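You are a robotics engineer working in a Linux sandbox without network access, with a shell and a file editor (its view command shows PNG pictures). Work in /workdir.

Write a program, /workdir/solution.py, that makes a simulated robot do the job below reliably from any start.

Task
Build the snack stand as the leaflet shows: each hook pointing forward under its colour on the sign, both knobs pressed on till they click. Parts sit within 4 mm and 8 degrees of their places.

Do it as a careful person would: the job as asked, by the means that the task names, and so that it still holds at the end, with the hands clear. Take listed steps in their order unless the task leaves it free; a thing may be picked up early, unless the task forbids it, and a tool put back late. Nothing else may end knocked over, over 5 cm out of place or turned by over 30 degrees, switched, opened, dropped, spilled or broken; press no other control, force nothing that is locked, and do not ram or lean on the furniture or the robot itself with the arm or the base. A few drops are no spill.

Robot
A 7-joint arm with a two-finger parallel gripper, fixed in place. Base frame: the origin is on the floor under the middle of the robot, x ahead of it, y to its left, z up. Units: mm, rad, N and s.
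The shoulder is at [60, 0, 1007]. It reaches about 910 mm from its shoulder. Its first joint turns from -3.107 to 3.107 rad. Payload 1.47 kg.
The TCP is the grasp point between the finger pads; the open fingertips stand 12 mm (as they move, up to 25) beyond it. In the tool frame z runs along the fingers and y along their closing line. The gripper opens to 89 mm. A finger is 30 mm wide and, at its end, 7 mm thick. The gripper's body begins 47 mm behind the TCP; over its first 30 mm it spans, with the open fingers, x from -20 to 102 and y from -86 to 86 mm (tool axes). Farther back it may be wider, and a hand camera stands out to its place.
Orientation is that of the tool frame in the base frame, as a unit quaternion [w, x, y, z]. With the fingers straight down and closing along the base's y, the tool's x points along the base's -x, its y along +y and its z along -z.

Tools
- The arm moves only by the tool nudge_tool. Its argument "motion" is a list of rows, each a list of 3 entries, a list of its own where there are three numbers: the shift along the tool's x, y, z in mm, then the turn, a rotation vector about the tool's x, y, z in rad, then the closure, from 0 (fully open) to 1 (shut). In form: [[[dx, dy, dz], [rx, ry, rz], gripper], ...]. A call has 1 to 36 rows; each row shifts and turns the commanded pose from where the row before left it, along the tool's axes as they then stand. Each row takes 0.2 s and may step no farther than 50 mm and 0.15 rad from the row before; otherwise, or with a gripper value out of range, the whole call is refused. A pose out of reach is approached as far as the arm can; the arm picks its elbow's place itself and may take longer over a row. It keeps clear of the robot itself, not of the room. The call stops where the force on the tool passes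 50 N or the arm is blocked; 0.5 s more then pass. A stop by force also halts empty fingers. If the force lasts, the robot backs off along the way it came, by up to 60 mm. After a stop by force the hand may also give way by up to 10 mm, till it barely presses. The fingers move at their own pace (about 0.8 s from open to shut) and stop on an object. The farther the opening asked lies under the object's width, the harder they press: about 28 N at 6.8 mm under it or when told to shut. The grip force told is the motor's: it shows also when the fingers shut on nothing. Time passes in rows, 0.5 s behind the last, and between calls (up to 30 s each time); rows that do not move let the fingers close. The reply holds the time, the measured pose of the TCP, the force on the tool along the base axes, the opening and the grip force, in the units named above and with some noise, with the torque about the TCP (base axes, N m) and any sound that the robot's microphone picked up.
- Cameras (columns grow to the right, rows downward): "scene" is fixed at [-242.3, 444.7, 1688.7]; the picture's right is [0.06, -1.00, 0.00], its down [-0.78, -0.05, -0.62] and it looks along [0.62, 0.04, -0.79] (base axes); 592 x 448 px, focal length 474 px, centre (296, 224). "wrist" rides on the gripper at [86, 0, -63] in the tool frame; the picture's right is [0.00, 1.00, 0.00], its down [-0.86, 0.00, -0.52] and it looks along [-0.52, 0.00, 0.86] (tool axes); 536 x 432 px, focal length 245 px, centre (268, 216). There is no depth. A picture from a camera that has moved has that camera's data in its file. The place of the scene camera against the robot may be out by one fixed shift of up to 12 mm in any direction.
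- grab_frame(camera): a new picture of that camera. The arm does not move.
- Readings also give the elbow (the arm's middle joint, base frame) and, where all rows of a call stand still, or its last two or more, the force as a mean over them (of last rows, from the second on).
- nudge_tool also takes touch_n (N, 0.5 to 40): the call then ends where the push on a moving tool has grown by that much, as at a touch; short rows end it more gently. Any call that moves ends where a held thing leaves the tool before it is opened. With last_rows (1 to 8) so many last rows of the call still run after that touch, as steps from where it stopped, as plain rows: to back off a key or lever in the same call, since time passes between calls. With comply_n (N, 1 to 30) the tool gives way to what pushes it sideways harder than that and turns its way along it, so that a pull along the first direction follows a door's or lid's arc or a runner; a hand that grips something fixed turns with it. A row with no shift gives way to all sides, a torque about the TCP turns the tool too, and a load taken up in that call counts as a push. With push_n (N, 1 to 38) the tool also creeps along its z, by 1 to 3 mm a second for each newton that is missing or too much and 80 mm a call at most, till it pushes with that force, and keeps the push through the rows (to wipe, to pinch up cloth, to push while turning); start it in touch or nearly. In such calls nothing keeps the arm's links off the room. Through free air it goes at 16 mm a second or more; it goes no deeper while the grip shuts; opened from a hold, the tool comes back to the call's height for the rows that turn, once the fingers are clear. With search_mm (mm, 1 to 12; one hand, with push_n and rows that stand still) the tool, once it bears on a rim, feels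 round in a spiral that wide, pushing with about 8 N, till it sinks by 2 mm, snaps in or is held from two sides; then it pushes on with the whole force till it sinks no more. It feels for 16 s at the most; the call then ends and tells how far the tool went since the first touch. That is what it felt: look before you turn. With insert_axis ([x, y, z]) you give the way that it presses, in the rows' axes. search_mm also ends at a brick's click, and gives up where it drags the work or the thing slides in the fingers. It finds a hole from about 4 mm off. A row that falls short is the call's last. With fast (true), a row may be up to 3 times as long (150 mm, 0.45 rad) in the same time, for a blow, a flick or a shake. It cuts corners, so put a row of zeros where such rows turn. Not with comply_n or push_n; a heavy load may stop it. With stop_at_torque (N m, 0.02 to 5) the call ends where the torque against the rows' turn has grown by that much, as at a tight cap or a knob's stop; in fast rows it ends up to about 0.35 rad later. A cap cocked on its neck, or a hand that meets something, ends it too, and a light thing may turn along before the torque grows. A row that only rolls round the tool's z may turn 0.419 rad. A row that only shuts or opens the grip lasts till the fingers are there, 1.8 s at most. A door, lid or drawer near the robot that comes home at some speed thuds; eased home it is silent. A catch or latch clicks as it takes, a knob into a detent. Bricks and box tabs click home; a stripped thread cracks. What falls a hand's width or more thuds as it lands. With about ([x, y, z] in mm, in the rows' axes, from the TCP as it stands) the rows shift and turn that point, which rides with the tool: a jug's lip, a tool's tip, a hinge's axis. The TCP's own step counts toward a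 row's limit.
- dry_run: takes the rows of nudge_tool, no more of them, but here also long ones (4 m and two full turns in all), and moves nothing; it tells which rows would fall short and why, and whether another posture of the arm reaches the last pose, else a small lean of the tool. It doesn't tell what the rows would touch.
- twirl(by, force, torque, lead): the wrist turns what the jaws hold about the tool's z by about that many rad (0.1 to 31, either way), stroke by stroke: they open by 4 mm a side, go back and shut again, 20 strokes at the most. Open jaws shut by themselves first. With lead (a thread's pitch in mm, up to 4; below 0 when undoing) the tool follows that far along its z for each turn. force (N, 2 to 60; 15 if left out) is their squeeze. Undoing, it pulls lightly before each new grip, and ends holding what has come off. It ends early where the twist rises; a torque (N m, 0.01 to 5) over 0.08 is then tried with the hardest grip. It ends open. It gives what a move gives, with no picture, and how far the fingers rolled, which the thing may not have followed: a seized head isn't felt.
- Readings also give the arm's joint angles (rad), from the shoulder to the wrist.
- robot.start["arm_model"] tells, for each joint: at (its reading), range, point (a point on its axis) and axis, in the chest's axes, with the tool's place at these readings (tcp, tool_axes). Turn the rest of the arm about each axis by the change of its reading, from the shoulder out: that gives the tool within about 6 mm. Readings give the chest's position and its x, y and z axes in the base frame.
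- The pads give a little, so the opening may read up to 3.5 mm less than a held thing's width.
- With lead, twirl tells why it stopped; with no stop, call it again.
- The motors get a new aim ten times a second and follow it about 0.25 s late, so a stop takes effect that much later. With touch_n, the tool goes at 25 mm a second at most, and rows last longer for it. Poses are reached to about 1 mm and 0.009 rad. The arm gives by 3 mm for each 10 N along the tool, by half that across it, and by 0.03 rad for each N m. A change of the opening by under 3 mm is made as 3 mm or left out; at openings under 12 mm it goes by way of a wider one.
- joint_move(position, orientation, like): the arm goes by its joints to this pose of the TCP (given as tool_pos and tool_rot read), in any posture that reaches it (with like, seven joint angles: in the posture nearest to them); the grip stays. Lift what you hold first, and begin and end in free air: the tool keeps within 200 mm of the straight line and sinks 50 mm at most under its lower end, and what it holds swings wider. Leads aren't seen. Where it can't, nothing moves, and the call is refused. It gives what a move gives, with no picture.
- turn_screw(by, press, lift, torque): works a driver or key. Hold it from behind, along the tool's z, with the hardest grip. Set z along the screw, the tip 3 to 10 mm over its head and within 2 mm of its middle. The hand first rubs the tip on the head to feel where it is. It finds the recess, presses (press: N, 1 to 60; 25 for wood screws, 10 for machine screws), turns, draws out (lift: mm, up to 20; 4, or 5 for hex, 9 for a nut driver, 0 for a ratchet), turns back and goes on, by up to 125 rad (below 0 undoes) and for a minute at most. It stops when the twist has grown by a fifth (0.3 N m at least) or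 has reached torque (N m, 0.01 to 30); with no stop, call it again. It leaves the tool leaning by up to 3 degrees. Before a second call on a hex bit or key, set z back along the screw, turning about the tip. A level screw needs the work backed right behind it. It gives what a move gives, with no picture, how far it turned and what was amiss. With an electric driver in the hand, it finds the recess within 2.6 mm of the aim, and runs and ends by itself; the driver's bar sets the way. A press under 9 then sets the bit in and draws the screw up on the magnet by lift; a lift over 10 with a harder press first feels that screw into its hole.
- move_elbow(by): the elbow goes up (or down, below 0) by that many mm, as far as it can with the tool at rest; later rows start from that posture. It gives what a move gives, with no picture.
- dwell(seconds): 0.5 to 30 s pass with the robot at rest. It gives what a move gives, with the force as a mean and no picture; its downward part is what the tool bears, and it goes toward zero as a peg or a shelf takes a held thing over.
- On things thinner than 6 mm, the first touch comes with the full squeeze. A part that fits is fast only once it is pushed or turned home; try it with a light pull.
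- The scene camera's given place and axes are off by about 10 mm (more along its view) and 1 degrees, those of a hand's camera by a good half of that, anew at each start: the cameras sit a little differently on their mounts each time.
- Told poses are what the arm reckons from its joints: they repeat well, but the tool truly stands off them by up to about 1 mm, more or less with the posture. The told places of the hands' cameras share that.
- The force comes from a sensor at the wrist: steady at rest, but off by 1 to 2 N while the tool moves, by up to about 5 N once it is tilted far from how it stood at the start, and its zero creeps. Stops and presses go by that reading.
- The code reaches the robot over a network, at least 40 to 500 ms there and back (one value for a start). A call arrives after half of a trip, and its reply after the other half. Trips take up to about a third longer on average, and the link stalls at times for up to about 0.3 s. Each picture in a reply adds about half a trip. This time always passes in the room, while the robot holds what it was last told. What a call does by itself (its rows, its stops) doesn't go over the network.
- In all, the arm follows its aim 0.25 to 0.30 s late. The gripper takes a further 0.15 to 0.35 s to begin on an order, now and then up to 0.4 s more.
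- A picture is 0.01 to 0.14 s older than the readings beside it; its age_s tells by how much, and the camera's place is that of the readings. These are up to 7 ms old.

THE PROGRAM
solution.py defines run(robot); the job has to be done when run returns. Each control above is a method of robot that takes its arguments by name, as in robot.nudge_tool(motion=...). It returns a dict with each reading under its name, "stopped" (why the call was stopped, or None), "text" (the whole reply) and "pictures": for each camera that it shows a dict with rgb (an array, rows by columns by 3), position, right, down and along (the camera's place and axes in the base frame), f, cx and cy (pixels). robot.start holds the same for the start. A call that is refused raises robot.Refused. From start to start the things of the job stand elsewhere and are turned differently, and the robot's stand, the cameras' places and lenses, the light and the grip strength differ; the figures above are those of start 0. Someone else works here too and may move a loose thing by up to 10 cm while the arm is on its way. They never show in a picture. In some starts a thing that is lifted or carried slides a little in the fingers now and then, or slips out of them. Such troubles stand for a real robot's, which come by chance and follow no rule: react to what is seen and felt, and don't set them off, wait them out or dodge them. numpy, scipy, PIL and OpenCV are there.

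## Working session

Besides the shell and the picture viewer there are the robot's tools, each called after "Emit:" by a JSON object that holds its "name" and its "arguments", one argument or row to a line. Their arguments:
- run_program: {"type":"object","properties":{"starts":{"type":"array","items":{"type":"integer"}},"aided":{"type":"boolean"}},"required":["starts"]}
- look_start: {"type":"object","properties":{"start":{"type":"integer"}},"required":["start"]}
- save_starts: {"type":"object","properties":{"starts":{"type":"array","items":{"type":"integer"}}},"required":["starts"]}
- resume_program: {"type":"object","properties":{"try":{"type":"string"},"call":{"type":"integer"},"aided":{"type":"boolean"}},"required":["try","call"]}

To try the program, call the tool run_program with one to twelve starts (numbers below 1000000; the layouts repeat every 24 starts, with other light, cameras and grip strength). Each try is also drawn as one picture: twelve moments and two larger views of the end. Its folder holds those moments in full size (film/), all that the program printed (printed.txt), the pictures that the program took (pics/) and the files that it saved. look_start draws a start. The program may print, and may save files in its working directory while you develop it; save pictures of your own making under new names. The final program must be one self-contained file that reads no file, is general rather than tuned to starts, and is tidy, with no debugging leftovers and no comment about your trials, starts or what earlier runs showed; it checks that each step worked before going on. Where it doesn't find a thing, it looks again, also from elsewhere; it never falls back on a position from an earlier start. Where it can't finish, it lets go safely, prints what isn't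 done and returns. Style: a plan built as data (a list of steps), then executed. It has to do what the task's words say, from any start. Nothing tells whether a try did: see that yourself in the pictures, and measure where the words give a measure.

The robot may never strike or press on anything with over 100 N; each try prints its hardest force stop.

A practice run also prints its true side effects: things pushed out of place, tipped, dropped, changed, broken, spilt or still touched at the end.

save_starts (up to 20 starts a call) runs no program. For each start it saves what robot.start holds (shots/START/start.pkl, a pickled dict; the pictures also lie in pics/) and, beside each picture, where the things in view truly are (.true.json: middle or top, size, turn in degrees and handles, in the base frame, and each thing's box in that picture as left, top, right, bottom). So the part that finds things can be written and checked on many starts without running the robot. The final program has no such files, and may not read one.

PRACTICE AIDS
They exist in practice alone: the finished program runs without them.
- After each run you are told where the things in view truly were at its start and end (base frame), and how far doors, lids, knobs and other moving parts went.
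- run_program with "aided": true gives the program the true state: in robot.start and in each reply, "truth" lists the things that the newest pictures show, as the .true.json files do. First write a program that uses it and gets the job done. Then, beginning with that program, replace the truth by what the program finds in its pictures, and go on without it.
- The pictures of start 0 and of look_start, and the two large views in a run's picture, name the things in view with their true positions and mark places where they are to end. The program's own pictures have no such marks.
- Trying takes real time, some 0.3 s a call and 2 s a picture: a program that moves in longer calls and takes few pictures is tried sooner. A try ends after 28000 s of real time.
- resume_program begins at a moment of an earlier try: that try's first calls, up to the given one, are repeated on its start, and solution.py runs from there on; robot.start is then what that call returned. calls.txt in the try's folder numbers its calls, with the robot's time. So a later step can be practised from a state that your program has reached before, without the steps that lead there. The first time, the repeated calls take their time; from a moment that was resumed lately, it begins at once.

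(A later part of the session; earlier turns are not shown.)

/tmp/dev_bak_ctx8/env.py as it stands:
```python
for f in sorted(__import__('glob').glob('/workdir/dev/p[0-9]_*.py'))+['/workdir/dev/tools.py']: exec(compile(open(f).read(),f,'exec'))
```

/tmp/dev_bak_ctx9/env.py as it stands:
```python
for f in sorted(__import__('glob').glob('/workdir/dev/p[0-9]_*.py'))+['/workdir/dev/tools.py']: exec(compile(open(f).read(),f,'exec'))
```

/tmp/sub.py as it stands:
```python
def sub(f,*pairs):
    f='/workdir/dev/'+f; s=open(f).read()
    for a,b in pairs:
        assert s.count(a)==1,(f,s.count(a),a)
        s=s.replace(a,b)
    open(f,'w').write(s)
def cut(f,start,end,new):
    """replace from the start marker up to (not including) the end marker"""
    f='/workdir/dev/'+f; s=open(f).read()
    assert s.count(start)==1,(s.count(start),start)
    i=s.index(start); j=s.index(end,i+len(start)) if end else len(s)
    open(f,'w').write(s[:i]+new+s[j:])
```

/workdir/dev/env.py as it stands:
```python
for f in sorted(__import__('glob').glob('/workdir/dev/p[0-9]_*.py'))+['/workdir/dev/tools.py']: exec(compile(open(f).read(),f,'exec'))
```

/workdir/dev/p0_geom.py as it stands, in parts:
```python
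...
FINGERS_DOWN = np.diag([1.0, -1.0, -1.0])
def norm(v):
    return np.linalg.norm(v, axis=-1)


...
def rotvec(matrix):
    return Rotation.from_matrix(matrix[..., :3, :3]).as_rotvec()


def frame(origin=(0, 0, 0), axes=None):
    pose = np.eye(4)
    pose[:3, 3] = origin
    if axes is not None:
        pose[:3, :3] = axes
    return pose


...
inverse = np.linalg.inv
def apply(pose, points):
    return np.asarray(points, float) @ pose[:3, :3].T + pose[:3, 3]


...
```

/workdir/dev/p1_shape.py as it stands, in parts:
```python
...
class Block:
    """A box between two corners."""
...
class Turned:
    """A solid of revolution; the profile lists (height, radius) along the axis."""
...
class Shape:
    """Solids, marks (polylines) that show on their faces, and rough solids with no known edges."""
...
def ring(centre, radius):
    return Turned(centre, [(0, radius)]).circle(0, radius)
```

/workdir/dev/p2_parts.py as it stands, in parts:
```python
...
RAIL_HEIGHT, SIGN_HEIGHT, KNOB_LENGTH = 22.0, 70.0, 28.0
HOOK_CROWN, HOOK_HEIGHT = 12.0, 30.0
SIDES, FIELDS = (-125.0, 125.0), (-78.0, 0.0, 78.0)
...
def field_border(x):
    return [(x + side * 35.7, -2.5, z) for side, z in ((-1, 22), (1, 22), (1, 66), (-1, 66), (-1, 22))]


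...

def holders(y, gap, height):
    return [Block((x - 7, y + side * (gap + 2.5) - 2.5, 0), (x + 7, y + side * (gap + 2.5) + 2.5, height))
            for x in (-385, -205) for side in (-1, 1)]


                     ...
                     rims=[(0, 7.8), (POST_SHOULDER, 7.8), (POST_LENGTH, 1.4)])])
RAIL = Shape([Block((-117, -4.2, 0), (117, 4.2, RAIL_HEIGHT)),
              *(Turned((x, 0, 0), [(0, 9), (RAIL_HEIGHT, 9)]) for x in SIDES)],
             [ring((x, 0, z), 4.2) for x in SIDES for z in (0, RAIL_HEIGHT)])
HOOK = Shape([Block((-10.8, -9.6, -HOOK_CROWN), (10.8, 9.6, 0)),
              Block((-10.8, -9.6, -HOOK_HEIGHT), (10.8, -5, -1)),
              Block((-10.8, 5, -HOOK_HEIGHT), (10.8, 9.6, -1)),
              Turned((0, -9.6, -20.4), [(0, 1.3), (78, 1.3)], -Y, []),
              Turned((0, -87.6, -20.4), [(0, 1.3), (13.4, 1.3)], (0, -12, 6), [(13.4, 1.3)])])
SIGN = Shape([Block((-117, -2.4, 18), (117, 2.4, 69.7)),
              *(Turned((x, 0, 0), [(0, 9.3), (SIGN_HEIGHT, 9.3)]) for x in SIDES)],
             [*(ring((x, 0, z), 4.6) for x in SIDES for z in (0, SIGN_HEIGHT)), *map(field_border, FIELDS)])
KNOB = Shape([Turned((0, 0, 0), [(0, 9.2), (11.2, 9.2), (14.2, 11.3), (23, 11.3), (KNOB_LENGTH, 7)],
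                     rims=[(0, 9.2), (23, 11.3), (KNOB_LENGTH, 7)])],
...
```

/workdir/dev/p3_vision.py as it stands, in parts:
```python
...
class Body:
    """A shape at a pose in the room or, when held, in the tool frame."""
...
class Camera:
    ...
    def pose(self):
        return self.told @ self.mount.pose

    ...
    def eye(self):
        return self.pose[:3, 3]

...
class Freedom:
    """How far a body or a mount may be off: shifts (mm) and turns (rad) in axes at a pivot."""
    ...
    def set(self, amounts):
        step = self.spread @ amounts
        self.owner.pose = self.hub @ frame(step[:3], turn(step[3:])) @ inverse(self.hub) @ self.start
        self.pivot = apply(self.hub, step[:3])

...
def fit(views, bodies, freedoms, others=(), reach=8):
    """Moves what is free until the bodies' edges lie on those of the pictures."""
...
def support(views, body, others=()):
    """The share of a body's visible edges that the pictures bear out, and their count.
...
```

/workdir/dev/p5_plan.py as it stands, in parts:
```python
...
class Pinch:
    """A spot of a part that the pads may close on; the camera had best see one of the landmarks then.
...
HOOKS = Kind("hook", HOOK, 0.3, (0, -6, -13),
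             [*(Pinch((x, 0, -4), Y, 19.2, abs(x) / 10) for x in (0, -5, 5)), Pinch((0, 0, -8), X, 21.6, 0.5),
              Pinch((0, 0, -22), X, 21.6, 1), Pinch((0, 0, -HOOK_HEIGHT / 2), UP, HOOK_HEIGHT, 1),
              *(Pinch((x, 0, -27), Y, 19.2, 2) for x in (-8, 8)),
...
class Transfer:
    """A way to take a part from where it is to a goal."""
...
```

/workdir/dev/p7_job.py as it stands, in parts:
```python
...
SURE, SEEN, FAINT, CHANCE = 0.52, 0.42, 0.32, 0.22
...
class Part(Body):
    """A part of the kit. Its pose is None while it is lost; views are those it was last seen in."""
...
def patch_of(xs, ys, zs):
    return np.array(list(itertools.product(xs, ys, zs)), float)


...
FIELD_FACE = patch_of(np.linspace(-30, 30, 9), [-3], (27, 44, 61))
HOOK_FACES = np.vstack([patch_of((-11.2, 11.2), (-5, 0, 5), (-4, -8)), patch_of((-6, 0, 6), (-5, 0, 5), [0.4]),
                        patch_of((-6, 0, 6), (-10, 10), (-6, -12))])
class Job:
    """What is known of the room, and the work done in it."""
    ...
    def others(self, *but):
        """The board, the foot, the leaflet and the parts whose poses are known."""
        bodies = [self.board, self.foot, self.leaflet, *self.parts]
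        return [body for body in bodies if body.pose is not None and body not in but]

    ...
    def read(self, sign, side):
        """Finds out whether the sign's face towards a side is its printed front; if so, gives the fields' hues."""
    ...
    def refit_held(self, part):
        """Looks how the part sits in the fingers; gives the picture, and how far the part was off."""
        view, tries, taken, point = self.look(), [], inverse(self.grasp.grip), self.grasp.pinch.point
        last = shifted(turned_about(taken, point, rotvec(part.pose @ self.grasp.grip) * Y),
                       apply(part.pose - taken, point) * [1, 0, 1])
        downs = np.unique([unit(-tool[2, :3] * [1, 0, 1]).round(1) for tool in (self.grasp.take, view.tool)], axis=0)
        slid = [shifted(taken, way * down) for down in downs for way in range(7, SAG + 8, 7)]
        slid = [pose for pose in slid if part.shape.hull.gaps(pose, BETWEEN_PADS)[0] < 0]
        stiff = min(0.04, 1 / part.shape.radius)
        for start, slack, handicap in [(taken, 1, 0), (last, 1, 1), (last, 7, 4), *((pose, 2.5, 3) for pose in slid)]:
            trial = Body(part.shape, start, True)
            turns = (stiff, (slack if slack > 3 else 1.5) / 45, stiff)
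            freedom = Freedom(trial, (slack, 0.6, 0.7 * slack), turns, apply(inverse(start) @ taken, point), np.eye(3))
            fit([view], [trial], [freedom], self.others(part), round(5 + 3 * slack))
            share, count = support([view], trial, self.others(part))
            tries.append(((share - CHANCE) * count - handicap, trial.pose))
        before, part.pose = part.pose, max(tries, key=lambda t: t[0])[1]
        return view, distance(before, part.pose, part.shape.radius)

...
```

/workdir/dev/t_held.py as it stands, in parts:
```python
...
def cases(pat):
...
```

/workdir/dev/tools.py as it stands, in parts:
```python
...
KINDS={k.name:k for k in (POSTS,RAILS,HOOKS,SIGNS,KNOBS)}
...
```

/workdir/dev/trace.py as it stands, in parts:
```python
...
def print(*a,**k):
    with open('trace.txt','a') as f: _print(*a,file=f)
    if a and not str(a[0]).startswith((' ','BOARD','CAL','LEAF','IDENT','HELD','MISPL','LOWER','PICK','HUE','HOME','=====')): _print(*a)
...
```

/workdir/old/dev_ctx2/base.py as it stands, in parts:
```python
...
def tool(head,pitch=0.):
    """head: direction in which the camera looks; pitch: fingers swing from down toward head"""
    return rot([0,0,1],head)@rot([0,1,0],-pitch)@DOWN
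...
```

View /workdir/v/m.png

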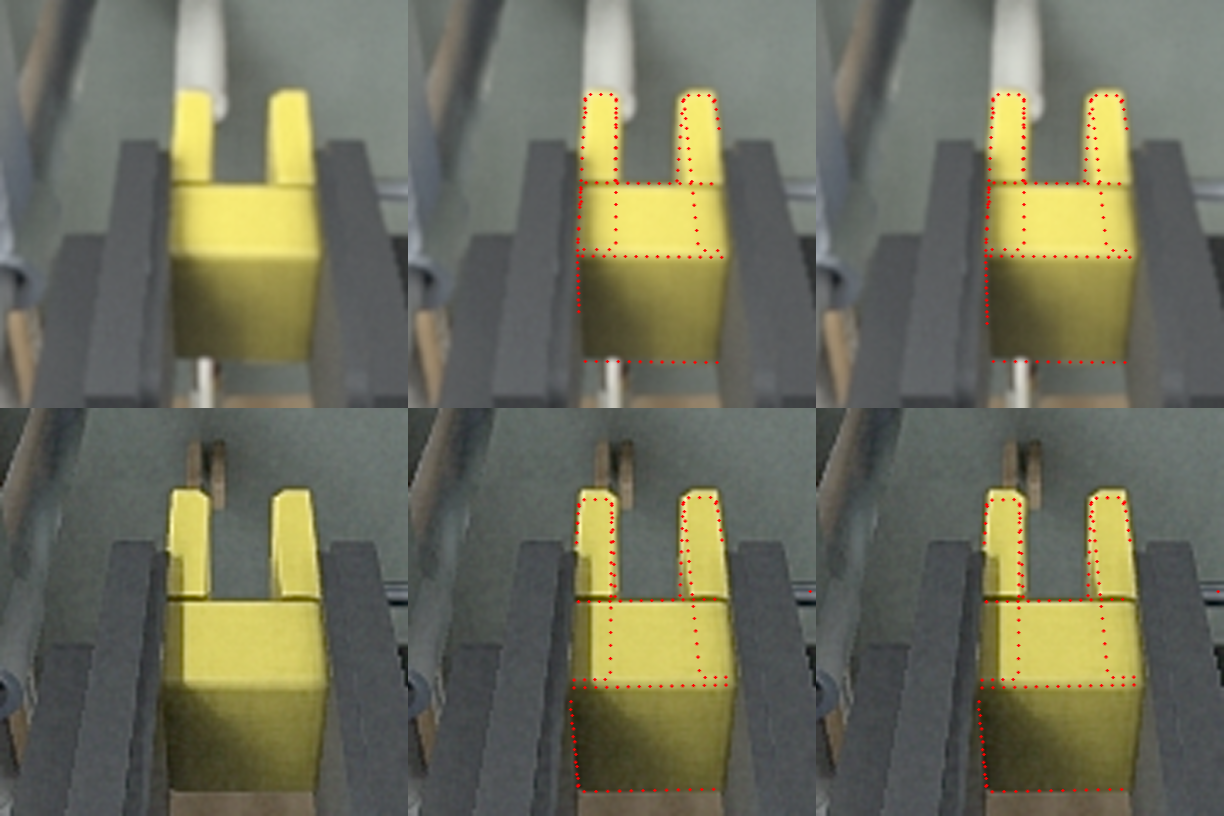

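```bash
cd /workdir/dev; cat > t_dims.py <<'E'
exec(open('/workdir/dev/t_held.py').read().split("if __name__")[0])
def hook(h=30,crown=12,x=10.8,y=9.6,gap=5,top=None):
    top=-crown if top is None else top
    return Shape([Block((-x,-y,-crown),(x,y,0)),Block((-x,-y,-h),(x,-gap,top)),Block((-x,gap,-h),(x,y,top)),*HOOK.solids[3:]])
def sign(t=2.4,f=2.5,bore=4.6,cham=None,r=9.3):
    rings=[ring((x,0,z),q) for x in SIDES for z in (0,SIGN_HEIGHT) for q in (bore,cham) if q]
    return Shape([Block((-117,-t,18),(117,t,69.7)),*(Turned((x,0,0),[(0,r),(SIGN_HEIGHT,r)]) for x in SIDES)],rings+[np.array(field_border(x))*[1,f/2.5,1] for x in FIELDS])
def rail(t=4.2,r=9,bore=4.2,cham=None):
    return Shape([Block((-117,-t,0),(117,t,RAIL_HEIGHT)),*(Turned((x,0,0),[(0,r),(RAIL_HEIGHT,r)]) for x in SIDES)],[ring((x,0,z),q) for x in SIDES for z in (0,RAIL_HEIGHT) for q in (bore,cham) if q])
kind=sys.argv[1]; C=[]; seen=set()
for pat in ('031_*','029_*','025_*'):
    for d,n,k,S,v,p,taken,point,c in cases(pat):
        key=(d,taken.round(1).tobytes())
        if k==kind and key not in seen and len(C)<int(sys.argv[2]) and norm(apply(v.tool@taken,p.shape.middle)-c)<4: seen.add(key); C.append((d,n,S,v,p,taken,point,c))
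print(len(C))
for a in sys.argv[3:]:
    shape=eval(f'{kind}({a})'); R=[]
    for d,n,S,v,p,taken,point,c in C:
        O=S.others(p); st=min(.04,1/shape.radius); t=Body(shape,taken,True)
        fit([v],[t],[Freedom(t,(1,.6,.7),(st,1.5/45,st),point,np.eye(3))],O,8); s,cn=support([v],t,O)
        w=Body(shape,taken,True); fit([v],[w],[Freedom(w,(7,.6,4.9),(st,7/45,st),point,np.eye(3))],O,26); s2,cn2=support([v],w,O)
        D=t.pose@inverse(taken); e=v.tool[:3,:3].T@(apply(v.tool@t.pose,p.shape.middle)-c)
        R.append([s,(s-CHANCE)*cn,(s2-CHANCE)*cn2-(s-CHANCE)*cn,*rotvec(D)*1000,*e])
    R=np.array(R); print(f'{a:34s} sup {R[:,0].mean():.3f} score {R[:,1].mean():.1f} widegain {R[:,2].mean():.1f}/{R[:,2].max():.1f} rot',R[:,3:6].mean(0).round(),R[:,3:6].std(0).round(),'err',R[:,6:].mean(0).round(1),R[:,6:].std(0).round(1),flush=True)
E
export OMP_NUM_THREADS=1; (python3 t_dims.py hook 30 top=-1 "" h=31 h=32 h=33 h=32,crown=11 h=32,crown=13 h=32,x=10 h=32,x=11.5 h=32,y=9 h=32,y=10 h=32,gap=4.5 > /tmp/o1 2>&1 &); python3 t_dims.py sign 22 "" t=2 t=1.5,f=2.2 t=1.5,f=2.2,cham=6.2 t=1.5,f=2.2,cham=6.2,bore=4.5 t=1.5,f=2.2,cham=6,bore=4.4,r=9 t=1.75,f=2.4,cham=6.2,bore=4.5 t=1.5,f=1.9,cham=6.2,bore=4.5; sleep 20; cat /tmp/o1
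```

```text
22
                                   sup 0.665 score 28.5 widegain 2.4/10.5 rot [-2. -6.  1.] [ 6. 13.  3.] err [ 0.4 -0.1  0.6] [1.  1.  1.1]
t=2                                sup 0.680 score 29.1 widegain 2.1/7.2 rot [ 0. -7.  1.] [ 5. 14.  3.] err [ 0.5 -0.2  0.5] [1.1 0.9 1.2]
t=1.5,f=2.2                        sup 0.642 score 27.3 widegain 2.8/9.3 rot [ 1. -5. -0.] [ 5. 14.  3.] err [ 0.4 -0.   0.5] [1.1 0.9 1.2]
t=1.5,f=2.2,cham=6.2               sup 0.597 score 31.0 widegain 1.9/8.1 rot [ 1. -7. -1.] [ 5. 11.  3.] err [ 0.6 -0.   0.4] [0.9 0.9 1. ]
t=1.5,f=2.2,cham=6.2,bore=4.5      sup 0.584 score 29.8 widegain 1.2/5.3 rot [ 2. -5. -1.] [ 5. 11.  4.] err [ 0.7 -0.   0.5] [0.9 0.9 1. ]
t=1.5,f=2.2,cham=6,bore=4.4,r=9    sup 0.596 score 30.8 widegain 1.6/7.4 rot [ 1.  5. -1.] [5. 9. 4.] err [ 0.9 -0.   0.4] [1.1 0.9 1. ]
t=1.75,f=2.4,cham=6.2,bore=4.5     sup 0.598 score 30.6 widegain 1.1/5.2 rot [ 1. -5. -0.] [ 5. 12.  4.] err [ 0.7 -0.1  0.5] [1.  0.9 1.1]
t=1.5,f=1.9,cham=6.2,bore=4.5      sup 0.579 score 29.5 widegain 1.7/6.9 rot [ 2. -5. -1.] [ 5. 11.  3.] err [ 0.7 -0.1  0.5] [0.9 1.  1. ]
30
top=-1                             sup 0.522 score 10.8 widegain 0.3/3.1 rot [ 1. 31. -1.] [ 9. 17.  8.] err [-0.  -1.   1.2] [1.4 0.9 1.2]
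                                   sup 0.537 score 11.4 widegain 0.4/2.4 rot [ 3. 29.  0.] [ 9. 16.  8.] err [-0.  -1.   1.2] [1.3 0.8 1.2]
h=31                               sup 0.538 score 11.5 widegain 0.3/1.9 rot [ 3. 29. -1.] [10. 22.  9.] err [-0.1 -1.   1.2] [1.4 0.8 1.2]
h=32                               sup 0.529 score 11.1 widegain 0.3/3.1 rot [ 3. 26. -2.] [ 9. 21.  9.] err [-0.2 -1.   1.3] [1.5 0.8 1.3]
h=33                               sup 0.521 score 10.8 widegain 0.5/2.6 rot [ 3. 26. -0.] [ 9. 19.  9.] err [-0.2 -1.   1.3] [1.4 0.8 1.3]
h=32,crown=11                      sup 0.527 score 11.0 widegain 0.2/2.0 rot [ 3. 22.  0.] [10. 14.  9.] err [-0.1 -1.   1.3] [1.4 0.8 1.3]
h=32,crown=13                      sup 0.527 score 11.0 widegain 0.1/3.3 rot [ 3. 20. -2.] [10. 19.  8.] err [-0.3 -1.   1.4] [1.4 0.8 1.3]
h=32,x=10                          sup 0.534 score 11.2 widegain 0.0/3.1 rot [ 5.  9. -1.] [ 9. 25.  8.] err [ 0. -1.  1.] [1.3 0.9 1.2]
h=32,x=11.5                        sup 0.506 score 10.3 widegain 0.6/6.1 rot [ 3. 27.  1.] [10. 29. 10.] err [-0.3 -1.   1.2] [1.3 0.8 1.4]
h=32,y=9                           sup 0.527 score 11.3 widegain 0.5/5.5 rot [ 5. 33.  1.] [ 9. 18. 10.] err [ 0.2 -1.   1. ] [1.6 0.9 1.3]
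h=32,y=10                          sup 0.518 score 10.7 widegain 0.6/4.3 rot [ 8. 20.  0.] [ 9. 23.  8.] err [-0.6 -0.8  1.5] [1.5 0.8 1.6]
h=32,gap=4.5                       sup 0.551 score 11.9 widegain 0.4/2.5 rot [ 3. 26. -2.] [10. 19. 10.] err [-0.1 -1.   1.1] [1.4 0.8 1.2]
```

```bash
cd /workdir/dev; export OMP_NUM_THREADS=1; (python3 t_dims.py hook 30 h=30,x=10,gap=4.5 h=31,x=10,gap=4.5 h=31,x=10.4,gap=4.5 h=31,x=10,gap=4.5,y=9.3 h=31,x=10,gap=4.2,y=9.3 h=31,x=10,gap=4.5,crown=11.5 h=31,x=10,gap=4.5,crown=12.5 h=32,x=10,gap=4.5 h=31,x=9.6,gap=4.5 > /tmp/o1 2>&1; python3 t_dims.py rail 22 "" t=4 t=4,cham=6 t=4,bore=4.5 t=4,bore=4.5,cham=6.2 t=4,r=9.3 t=4,r=8.7 >> /tmp/o1 2>&1 &) ; python3 t_dims.py sign 22 t=2,cham=6.2,bore=4.5 t=2,cham=6,bore=4.4,r=9 t=2,cham=6,bore=4.5,r=9 t=2,cham=6,bore=4.3,r=9 t=2,bore=4.4,r=9 t=1.9,cham=6.1,bore=4.45,r=9.15; sleep 25; cat /tmp/o1
```

```text
22
t=2,cham=6.2,bore=4.5              sup 0.610 score 31.4 widegain 1.0/3.8 rot [ 0. -5.  1.] [ 5. 12.  3.] err [ 0.7 -0.2  0.6] [1.  0.9 1.1]
t=2,cham=6,bore=4.4,r=9            sup 0.618 score 32.3 widegain 1.3/5.3 rot [-0.  6.  0.] [4. 9. 3.] err [ 0.9 -0.2  0.5] [1.1 0.9 1. ]
t=2,cham=6,bore=4.5,r=9            sup 0.619 score 32.3 widegain 1.4/6.1 rot [-0.  5.  0.] [4. 9. 3.] err [ 0.9 -0.2  0.5] [1.1 0.9 1. ]
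t=2,cham=6,bore=4.3,r=9            sup 0.599 score 30.6 widegain 0.4/2.3 rot [-0.  9.  0.] [ 4. 10.  3.] err [ 1.  -0.2  0.7] [1.1 0.9 1. ]
t=2,bore=4.4,r=9                   sup 0.668 score 28.4 widegain 1.5/5.5 rot [-0.  5.  0.] [4. 9. 3.] err [ 0.9 -0.2  0.5] [1.1 1.  0.9]
t=1.9,cham=6.1,bore=4.45,r=9.15    sup 0.607 score 31.5 widegain 1.5/5.6 rot [ 1. -0.  0.] [ 4. 10.  3.] err [ 0.8 -0.2  0.5] [1. 1. 1.]
30
h=30,x=10,gap=4.5                  sup 0.561 score 12.3 widegain 0.1/2.1 rot [ 4. 11. -1.] [10. 21.  9.] err [ 0.2 -1.   0.8] [1.3 0.8 1.1]
h=31,x=10,gap=4.5                  sup 0.569 score 12.5 widegain 0.1/2.2 rot [ 4. 15. -0.] [11. 26.  8.] err [ 0.2 -1.   0.8] [1.3 0.9 1.2]
h=31,x=10.4,gap=4.5                sup 0.568 score 12.6 widegain 0.0/2.4 rot [ 4. 20. -2.] [10. 20.  8.] err [ 0.1 -1.   0.9] [1.2 0.8 1.1]
h=31,x=10,gap=4.5,y=9.3            sup 0.563 score 12.4 widegain 0.4/4.5 rot [ 6. 18.  1.] [ 9. 26.  7.] err [ 0.4 -1.   0.7] [1.2 0.9 1.2]
h=31,x=10,gap=4.2,y=9.3            sup 0.560 score 12.1 widegain 0.5/4.5 rot [ 6. 19.  2.] [10. 25.  7.] err [ 0.4 -1.   0.7] [1.2 0.9 1.1]
h=31,x=10,gap=4.5,crown=11.5       sup 0.572 score 12.6 widegain -0.1/2.7 rot [ 3. 17.  1.] [11. 25.  8.] err [ 0.3 -1.   0.8] [1.3 0.9 1.2]
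h=31,x=10,gap=4.5,crown=12.5       sup 0.565 score 12.4 widegain 0.3/3.1 rot [ 5. 14. -0.] [11. 25.  8.] err [ 0.2 -1.   0.9] [1.2 0.9 1.2]
h=32,x=10,gap=4.5                  sup 0.566 score 12.3 widegain -0.3/2.0 rot [ 4.  8. -2.] [10. 24.  8.] err [ 0.2 -1.   0.8] [1.2 0.8 1.1]
h=31,x=9.6,gap=4.5                 sup 0.565 score 12.3 widegain -0.2/2.1 rot [ 3. 17.  1.] [10. 24.  9.] err [ 0.3 -1.   0.9] [1.3 0.9 1.3]
22
                                   sup 0.563 score 18.5 widegain -3.3/1.6 rot [-2. 22.  1.] [ 2. 25.  3.] err [-0.5  0.2  1.8] [0.9 0.8 1.3]
t=4                                sup 0.566 score 19.0 widegain -3.1/2.2 rot [-2. 24.  1.] [ 3. 20.  3.] err [-0.5  0.1  1.6] [1.  0.9 1.2]
t=4,cham=6                         sup 0.589 score 26.1 widegain -2.7/3.7 rot [-2. 22.  1.] [ 2. 18.  3.] err [-0.3  0.1  1.4] [0.9 0.8 1.3]
t=4,bore=4.5                       sup 0.579 score 19.9 widegain -4.1/1.4 rot [-2. 18.  1.] [ 3. 19.  3.] err [-0.4  0.1  1.5] [0.9 0.9 1.2]
t=4,bore=4.5,cham=6.2              sup 0.591 score 26.4 widegain -2.0/2.4 rot [-2. 11.  1.] [ 3. 15.  3.] err [-0.2  0.1  1.1] [0.8 0.8 1.3]
t=4,r=9.3                          sup 0.538 score 17.8 widegain -2.0/2.0 rot [-0. -3.  1.] [ 3. 16.  3.] err [0.1 0.2 0.8] [0.8 0.8 1.3]
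t=4,r=8.7                          sup 0.575 score 19.3 widegain -2.7/4.1 rot [-2. 51.  1.] [ 2. 26.  2.] err [-0.9  0.1  2.7] [1.1 0.8 1.5]
```

```bash
cd /workdir/dev; mkdir -p ../bak/c12; cp p*.py ../bak/c12/; python3 - <<'E'
exec(open('/tmp/sub.py').read())
sub('p2_parts.py',
("HOOK_CROWN, HOOK_HEIGHT = 12.0, 30.0","HOOK_CROWN, HOOK_HEIGHT = 12.0, 31.0"),
("""    return [(x + side * 35.7, -2.5, z)""","""    return [(x + side * 35.7, -2.3, z)"""),
("""def holders(y, gap, height):""","""def bar(low, high, height, marks=()):
    \"\"\"A block between two sleeves that go over the posts.\"\"\"
    return Shape([Block(low, high), *(Turned((x, 0, 0), [(0, 9.15), (height, 9.15)]) for x in SIDES)],
                 [*(ring((x, 0, z), r) for x in SIDES for z in (0, height) for r in (4.45, 6.1)), *marks])


def holders(y, gap, height):"""),
("""RAIL = Shape([Block((-117, -4.2, 0), (117, 4.2, RAIL_HEIGHT)),
              *(Turned((x, 0, 0), [(0, 9), (RAIL_HEIGHT, 9)]) for x in SIDES)],
             [ring((x, 0, z), 4.2) for x in SIDES for z in (0, RAIL_HEIGHT)])
HOOK = Shape([Block((-10.8, -9.6, -HOOK_CROWN), (10.8, 9.6, 0)),
              Block((-10.8, -9.6, -HOOK_HEIGHT), (10.8, -5, -1)),
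              Block((-10.8, 5, -HOOK_HEIGHT), (10.8, 9.6, -1)),
""","""RAIL = bar((-117, -4, 0), (117, 4, RAIL_HEIGHT), RAIL_HEIGHT)
HOOK = Shape([Block((-10.2, -9.6, -HOOK_CROWN), (10.2, 9.6, 0)),
              *(Block((-10.2, y, -HOOK_HEIGHT), (10.2, y + 5.1, -HOOK_CROWN)) for y in (-9.6, 4.5)),
"""),
("""SIGN = Shape([Block((-117, -2.4, 18), (117, 2.4, 69.7)),
              *(Turned((x, 0, 0), [(0, 9.3), (SIGN_HEIGHT, 9.3)]) for x in SIDES)],
             [*(ring((x, 0, z), 4.6) for x in SIDES for z in (0, SIGN_HEIGHT)), *map(field_border, FIELDS)])
""","""SIGN = bar((-117, -2, 18), (117, 2, 69.7), SIGN_HEIGHT, map(field_border, FIELDS))
"""))
sub('p5_plan.py',("Pinch((0, 0, -8), X, 21.6, 0.5)","Pinch((0, 0, -8), X, 20.8, 0.5)"),("Pinch((0, 0, -22), X, 21.6, 1)","Pinch((0, 0, -22), X, 20.8, 1)"))
sub('p7_job.py',("patch_of((-11.2, 11.2)","patch_of((-10.6, 10.6)"))
E
cat t_slide.py; cat t_ident.py | head -50
```

```text
"""held-fit bench: the grip is told to be s mm higher than it was; is the slide found?  t_slide.py half"""
exec(open('/workdir/dev/env.py').read())
import re
NAMES={'post':'stand post','rail':'hook rail','hook':'packet hook','sign':'snack sign','knob':'end knob'}
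def cases(pats):
    for d in sorted(g for pat in pats for g in glob.glob(f'/workdir/runs/{pat}')):
        n=0;k=0
        for l in open(d+'/trace.txt'):
            m=re.match(r'  #(\d+) ',l)
            if m: n=int(m[1])
            m=re.match(r'PICK (\w+) cost \S+ (\(.*?\))',l)
            if m: point=eval(m[2]); k=0
            m=re.match(r'HELD (\w+) off ([\d.]+) vs grip \[(.*?)\] \[(.*?)\].*est-true \[(.*?)\]',l)
            if m:
                k+=1
                if k==1 and n<560 and norm(np.array(eval(m[5])))<8:
                    yield d,n,m[1],frame(np.array(m[3].split(),float),turn(np.array(m[4].split(),float)/1000)),point
def one(v,p,O,start,taken,point,slack):
    st=min(.04,1/p.shape.radius); t=Body(p.shape,start,True)
    fit([v],[t],[Freedom(t,(slack,.6,.7*slack),(st,min(slack,slack**2/7+1)/45,st),apply(inverse(start)@taken,point),np.eye(3))],O,round(5+3*slack))
    return (*support([v],t,O),t.pose)
if __name__=='__main__':
    R=[]; rng=np.random.default_rng(int(sys.argv[1]))
    for d,n,kind,slid,point in list(cases(['020_*','022_*']))[int(sys.argv[1])::2]:
        S=load_state(f'{d}/s{n:03d}_held.pkl'); p=[p for p in S.parts if p.held][0]; v=S.view(n); O=S.others(p)
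        T=[t['centre'] for t in v.truth if t['name']==NAMES[kind]]
        if not T: continue
        c=np.array(min(T,key=lambda c:norm(apply(v.tool,p.middle)-c))); down=unit(-v.tool[2,:3]*[1,0,1]); true=inverse(slid)@p.pose
        for s in (0,rng.uniform(6,36 if kind=='post' else 18)):
            taken=shifted(true,-s*down); H=[('tight',0,1),('wide',0,7)]+[('slid',x,2.5) for x in range(7,43,7)]
            out=[]
            for name,x,slack in H:
                sh,cn,pose=one(v,p,O,shifted(taken,x*down),taken,point,slack)
                out.append((name,x,sh,cn,S.board.pose[:3,:3].T@(apply(v.tool@pose,p.shape.middle)-c)))
            R.append((d[14:],n,kind,s,tilt_of(v.tool),out))
    pickle.dump(R,open(f'/tmp/slide{sys.argv[1]}.pkl','wb')); print(len(R))
"""true vs false support of identified parts, under variants (CROWD, FITW, MASK).  t_ident.py collect | eval half"""
exec(open('/workdir/dev/env.py').read())
import re
NAMES={'post':'stand post','rail':'hook rail','hook':'packet hook','sign':'snack sign','knob':'end knob'}
def collect():
    out=[]
    for d in sorted(glob.glob('/workdir/runs/02[012]_start*')):
        n=0; seen={}
        for l in open(d+'/trace.txt'):
            m=re.match(r'  #(\d+) ',l)
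            if m: n=int(m[1])
            m=re.match(r'IDENT (\w+) True .*est-true \[(.*?)\] true \[(.*?)\] yaw \S+ tilt (\d+)',l)
            if m and norm(np.array(eval(m[2])))<4.5:
                s=pickle.load(open(f'{d}/s{n:03d}_ident.pkl','rb'))
                ks=[k for k,v in enumerate(s['views']) if v and v[-1]==n and s['parts'][k][0]==m[1]]
                key=(m[1],tuple(np.round(np.array(eval(m[3]))/15)))
                if ks and key not in seen: seen[key]=1; out.append((d,n,ks[0],m[1],int(m[4]),eval(m[3])))
    return out
def refit(b,vs,O,slack=2.5):
    size=np.ptp(b.shape.corners,axis=0); turns=np.minimum(.12,2*slack/np.sqrt(dot(size,size)-size**2))
    fit(vs,[b],[Freedom(b,[slack]*3,turns,b.shape.middle)],O); return support(vs,b,O)
VARIANTS=dict(old=(1e4,False,False),mask=(1e4,False,True),w16=(16,False,True),f16=(16,True,True),f30=(30,True,True),f10=(10,True,True))
if __name__=='__main__':
    C=collect(); half=int(sys.argv[1]); rng=np.random.default_rng(0)
    lying=[c for c in C if c[3]=='post' and c[4]>30]
    C=lying+[c for k,c in enumerate(C) if c not in lying and k%3==0]
    R=[]
    for d,n,k,kind,tilt,true in C[half::2]:
        S=load_state(f'{d}/s{n:03d}_ident.pkl'); p=S.parts[k]; vs=[S.view(j) for j in S.raw['views'][k][-2:]]; O=S.others(p); good=p.pose
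        T=[np.array(t['centre']) for t in vs[-1].truth if t['name']==NAMES[kind]]; c=min(T,key=lambda t:norm(t-p.middle))
        axis=good[:3,np.ptp(p.shape.corners,axis=0).argmax()]
        starts={'true':shifted(good,rng.normal(size=3)*1.5),'along':shifted(good,axis*rng.choice([-1,1])*32),'aside':shifted(good,unit(np.cross(axis,UP)+1e-3*X)*30)}
        if kind in('post','hook','knob') and (tilt>30 or kind=='hook'): starts['reversed']=turned_about(good,p.shape.middle,math.pi*UP)
        area=apply(inverse(S.board.pose),p.middle)[:2]+[[-110],[110]]
        MASK=True
        g=[q for _,q in scan(vs,O+[p],p.shape,KINDS[kind].rests,S.board.pose,area,1.5,count=2) if all(norm(apply(q,p.shape.middle)-t)>40 for t in T)]
        for j,q in enumerate(g[:2]): starts[f'guess{j}']=q
        row={}
        for name,(CROWD,FITW,MASK) in VARIANTS.items():
            for s,q in starts.items():
                b=Body(p.shape,q); sh,cn=refit(b,vs,O); row[name,s]=(sh,cn,S.board.pose[:3,:3].T@(b.middle-c))
        R.append((d[14:],n,kind,tilt,true,row))
    pickle.dump(R,open(f'/tmp/ident{half}.pkl','wb')); print(len(R))
```

```bash
cd /workdir/dev; python3 - <<'E'
exec(open('/tmp/sub.py').read())
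sub('p7_job.py',
("""            tries.append(((share - CHANCE) * count - handicap, trial.pose))
        before, part.pose""","""            rise = -(downs @ apply(trial.pose - taken, part.kind.balance)).max()
            tries.append(((share - CHANCE) * count - handicap - max(rise - 2, 0), trial.pose))
        before, part.pose"""),
('''"""Looks how the part sits in the fingers; gives the picture, and how far the part was off."""''',
'''"""Looks how the part sits in the fingers, where it may have sunk; gives the picture and the change."""'''))
E
cat > t_held2.py <<'E'
"""the real refit_held on saved first HELD pictures: t_held2.py CODEDIR OUT"""
import sys
for f in sorted(__import__('glob').glob(sys.argv[1]+'/p[0-9]_*.py'))+['/workdir/dev/tools.py']: exec(compile(open(f).read(),f,'exec'))
exec(open('/workdir/dev/t_held.py').read().split("if __name__")[0].split('\n',1)[1])
R=[];seen=set()
for pat in sys.argv[3:]:
    for d,n,k,S,v,p,taken,point,c in cases(pat):
        key=(d,(taken[:3,3]).round(0).tobytes(),n//12)
        if key in seen: continue
        seen.add(key); kind=KINDS[k]; part=Part(kind); part.pose,part.held=taken,True
        job=Job.__new__(Job); job.look=lambda:v; O=S.others(p); job.others=lambda *a:O
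        job.grasp=Transfer(0,Pinch(point,Y,8),inverse(taken),frame(axes=FINGERS_DOWN) if k=='knob' else v.tool)
        job.refit_held(part); E=lambda q:S.board.pose[:3,:3].T@(apply(v.tool@q,p.shape.middle)-c)
        R.append((d,n,k,E(part.pose),E(taken)))
pickle.dump(R,open(sys.argv[2],'wb'))
for k in KINDS:
    E=np.array([r[3] for r in R if r[2]==k]); print(k,len(E),'mean',E.mean(0).round(1),'rms',np.sqrt((E**2).mean(0)).round(2),[(r[0],r[1],r[3].round().tolist(),r[4].round().tolist()) for r in R if r[2]==k and np.abs(r[3]).max()>4])
E
export OMP_NUM_THREADS=1; (timeout 570 python3 t_held2.py /workdir/bak/c12 /tmp/h_old.pkl '031_*' '023_*' '029_*' > /tmp/o1 2>&1 &); timeout 570 python3 t_held2.py /workdir/dev /tmp/h_new.pkl '031_*' '023_*' '029_*'; sleep 8; echo OLD; cat /tmp/o1
```

```text
post 70 mean [ 0.3  0.  -0.2] rms [0.97 1.43 3.78] [('031_start49', 107, [-1.0, -0.0, 24.0], [-1.0, 1.0, 46.0]), ('031_start52', 121, [1.0, -6.0, -2.0], [0.0, 1.0, -2.0]), ('023_start21', 84, [2.0, -5.0, -0.0], [1.0, -0.0, -0.0]), ('023_start21', 119, [0.0, -1.0, -8.0], [-0.0, -0.0, -0.0]), ('023_start21', 122, [1.0, -1.0, -14.0], [0.0, 0.0, -0.0]), ('023_start21', 221, [1.0, -1.0, -7.0], [0.0, -1.0, -0.0])]
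rail 35 mean [-0.2 -0.1 -0.6] rms [1.06 0.92 2.61] [('029_start38', 225, [-1.0, 1.0, 8.0], [-1.0, 1.0, 16.0]), ('029_start38', 228, [-1.0, 2.0, 9.0], [-2.0, 1.0, 16.0])]
hook 131 mean [ 0.2  0.5 -1.4] rms [1.25 1.29 1.87] [('023_start20', 238, [6.0, -1.0, -5.0], [4.0, -2.0, -3.0]), ('029_start28', 358, [-2.0, 2.0, -6.0], [-1.0, 2.0, -5.0]), ('029_start28', 361, [-1.0, 2.0, -6.0], [-1.0, 2.0, -6.0])]
sign 35 mean [ 0.5 -0.1 -0.1] rms [1.54 1.21 2.24] [('023_start7', 314, [3.0, -1.0, 9.0], [-0.0, -1.0, 2.0]), ('023_start7', 316, [3.0, -0.0, 8.0], [-1.0, -0.0, 2.0])]
knob 55 mean [-0.1 -0.2 -0.2] rms [0.9  1.04 0.92] []
OLD
post 70 mean [ 0.3  0.  -0.2] rms [0.97 1.43 3.78] [('031_start49', 107, [-1.0, -0.0, 24.0], [-1.0, 1.0, 46.0]), ('031_start52', 121, [1.0, -6.0, -2.0], [0.0, 1.0, -2.0]), ('023_start21', 84, [2.0, -5.0, -0.0], [1.0, -0.0, -0.0]), ('023_start21', 119, [0.0, -1.0, -8.0], [-0.0, -0.0, -0.0]), ('023_start21', 122, [1.0, -1.0, -14.0], [0.0, 0.0, -0.0]), ('023_start21', 221, [1.0, -1.0, -7.0], [0.0, -1.0, -0.0])]
rail 35 mean [-0.1 -0.  -1. ] rms [1.15 0.85 3.98] [('031_start53', 165, [-1.0, -0.0, -4.0], [-1.0, -0.0, -2.0]), ('029_start38', 225, [-1.0, 1.0, 8.0], [-1.0, 1.0, 16.0]), ('029_start38', 228, [-3.0, 1.0, 18.0], [-2.0, 1.0, 16.0])]
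hook 131 mean [ 0.2  0.5 -1.4] rms [1.33 1.3  2.01] [('031_start54', 218, [1.0, 4.0, -1.0], [1.0, 3.0, -1.0]), ('023_start20', 238, [6.0, -2.0, -5.0], [4.0, -2.0, -2.0]), ('029_start28', 358, [-1.0, -1.0, -12.0], [-1.0, 2.0, -5.0]), ('029_start28', 361, [-1.0, 2.0, -6.0], [-1.0, 2.0, -5.0])]
sign 35 mean [-0.   0.1  1.2] rms [1.52 1.39 5.19] [('031_start51', 169, [-1.0, 2.0, 11.0], [2.0, 1.0, -1.0]), ('031_start51', 171, [-1.0, 2.0, 7.0], [2.0, 2.0, -3.0]), ('031_start51', 369, [-2.0, 0.0, 14.0], [1.0, 1.0, 0.0]), ('031_start51', 371, [-2.0, 3.0, 11.0], [1.0, 1.0, 0.0]), ('031_start51', 490, [-1.0, 0.0, 13.0], [2.0, 1.0, -1.0]), ('031_start51', 493, [-1.0, 3.0, 8.0], [2.0, 2.0, -1.0]), ('023_start7', 314, [4.0, -0.0, 13.0], [-0.0, -1.0, 2.0])]
knob 55 mean [-0.1 -0.2 -0.2] rms [0.9  1.04 0.92] []
```

```bash
cd /workdir/dev; python3 - <<'E'
exec(open('/tmp/sub.py').read())
sub('p7_job.py',
("handicap - max(rise - 2, 0), trial.pose))","handicap - 3 * max(rise - 2, 0), trial.pose))"),
("round(5 + 3 * slack))","round(9 + 2.5 * slack))"))
E
export OMP_NUM_THREADS=1; (timeout 570 python3 t_held2.py /workdir/dev /tmp/h_2.pkl '025_*' '027_*' '020_*' > /tmp/o1 2>&1 &); timeout 570 python3 t_held2.py /workdir/dev /tmp/h_new.pkl '031_*' '023_*' '029_*'; sleep 8; echo OTHER; cat /tmp/o1
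```

```text
post 70 mean [0.3 0.1 0. ] rms [0.97 1.43 3.49] [('031_start49', 107, [-1.0, -0.0, 24.0], [-1.0, 1.0, 46.0]), ('031_start52', 121, [1.0, -6.0, -2.0], [0.0, 1.0, -2.0]), ('023_start16', 122, [1.0, 1.0, 4.0], [1.0, 0.0, 12.0]), ('023_start21', 84, [2.0, -5.0, 0.0], [1.0, -0.0, -0.0]), ('023_start21', 119, [0.0, -1.0, -8.0], [-0.0, -0.0, -0.0]), ('023_start21', 122, [1.0, -0.0, -7.0], [0.0, 0.0, -0.0]), ('023_start21', 221, [1.0, -1.0, -7.0], [0.0, -1.0, -0.0])]
rail 35 mean [-0.2 -0.1 -0.6] rms [1.05 0.92 2.61] [('029_start38', 225, [-1.0, 1.0, 8.0], [-1.0, 1.0, 16.0]), ('029_start38', 228, [-1.0, 2.0, 9.0], [-2.0, 1.0, 16.0])]
hook 131 mean [ 0.2  0.5 -1.5] rms [1.27 1.27 1.88] [('023_start20', 238, [6.0, -1.0, -5.0], [4.0, -2.0, -3.0]), ('029_start28', 358, [-2.0, 2.0, -6.0], [-1.0, 2.0, -5.0]), ('029_start28', 361, [-1.0, 2.0, -6.0], [-1.0, 2.0, -6.0])]
sign 35 mean [ 0.4 -0.1 -0.6] rms [1.38 1.18 1.05] []
knob 55 mean [-0.1 -0.2 -0.2] rms [0.9  1.04 0.92] []
OTHER
post 59 mean [0.2 0.1 0.6] rms [0.99 0.95 1.92] [('020_start5', 129, [-1.0, -1.0, -8.0], [-1.0, -0.0, -1.0]), ('020_start8', 70, [-0.0, 1.0, 5.0], [0.0, 2.0, 5.0]), ('020_start8', 72, [-0.0, 1.0, 4.0], [-0.0, 1.0, 4.0]), ('020_start8', 99, [-0.0, 0.0, 4.0], [0.0, 0.0, 5.0])]
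rail 23 mean [ 0.4  0.2 -0.8] rms [0.93 0.61 1.45] []
hook 92 mean [ 0.1  0.8 -1. ] rms [1.11 1.29 1.63] [('020_start17', 226, [-1.0, 2.0, -6.0], [2.0, 1.0, -2.0])]
sign 15 mean [ 0.8 -0.2 -0.1] rms [0.95 0.87 1.  ] []
knob 46 mean [ 0.6 -0.2 -0.5] rms [1.38 1.02 0.92] []
```

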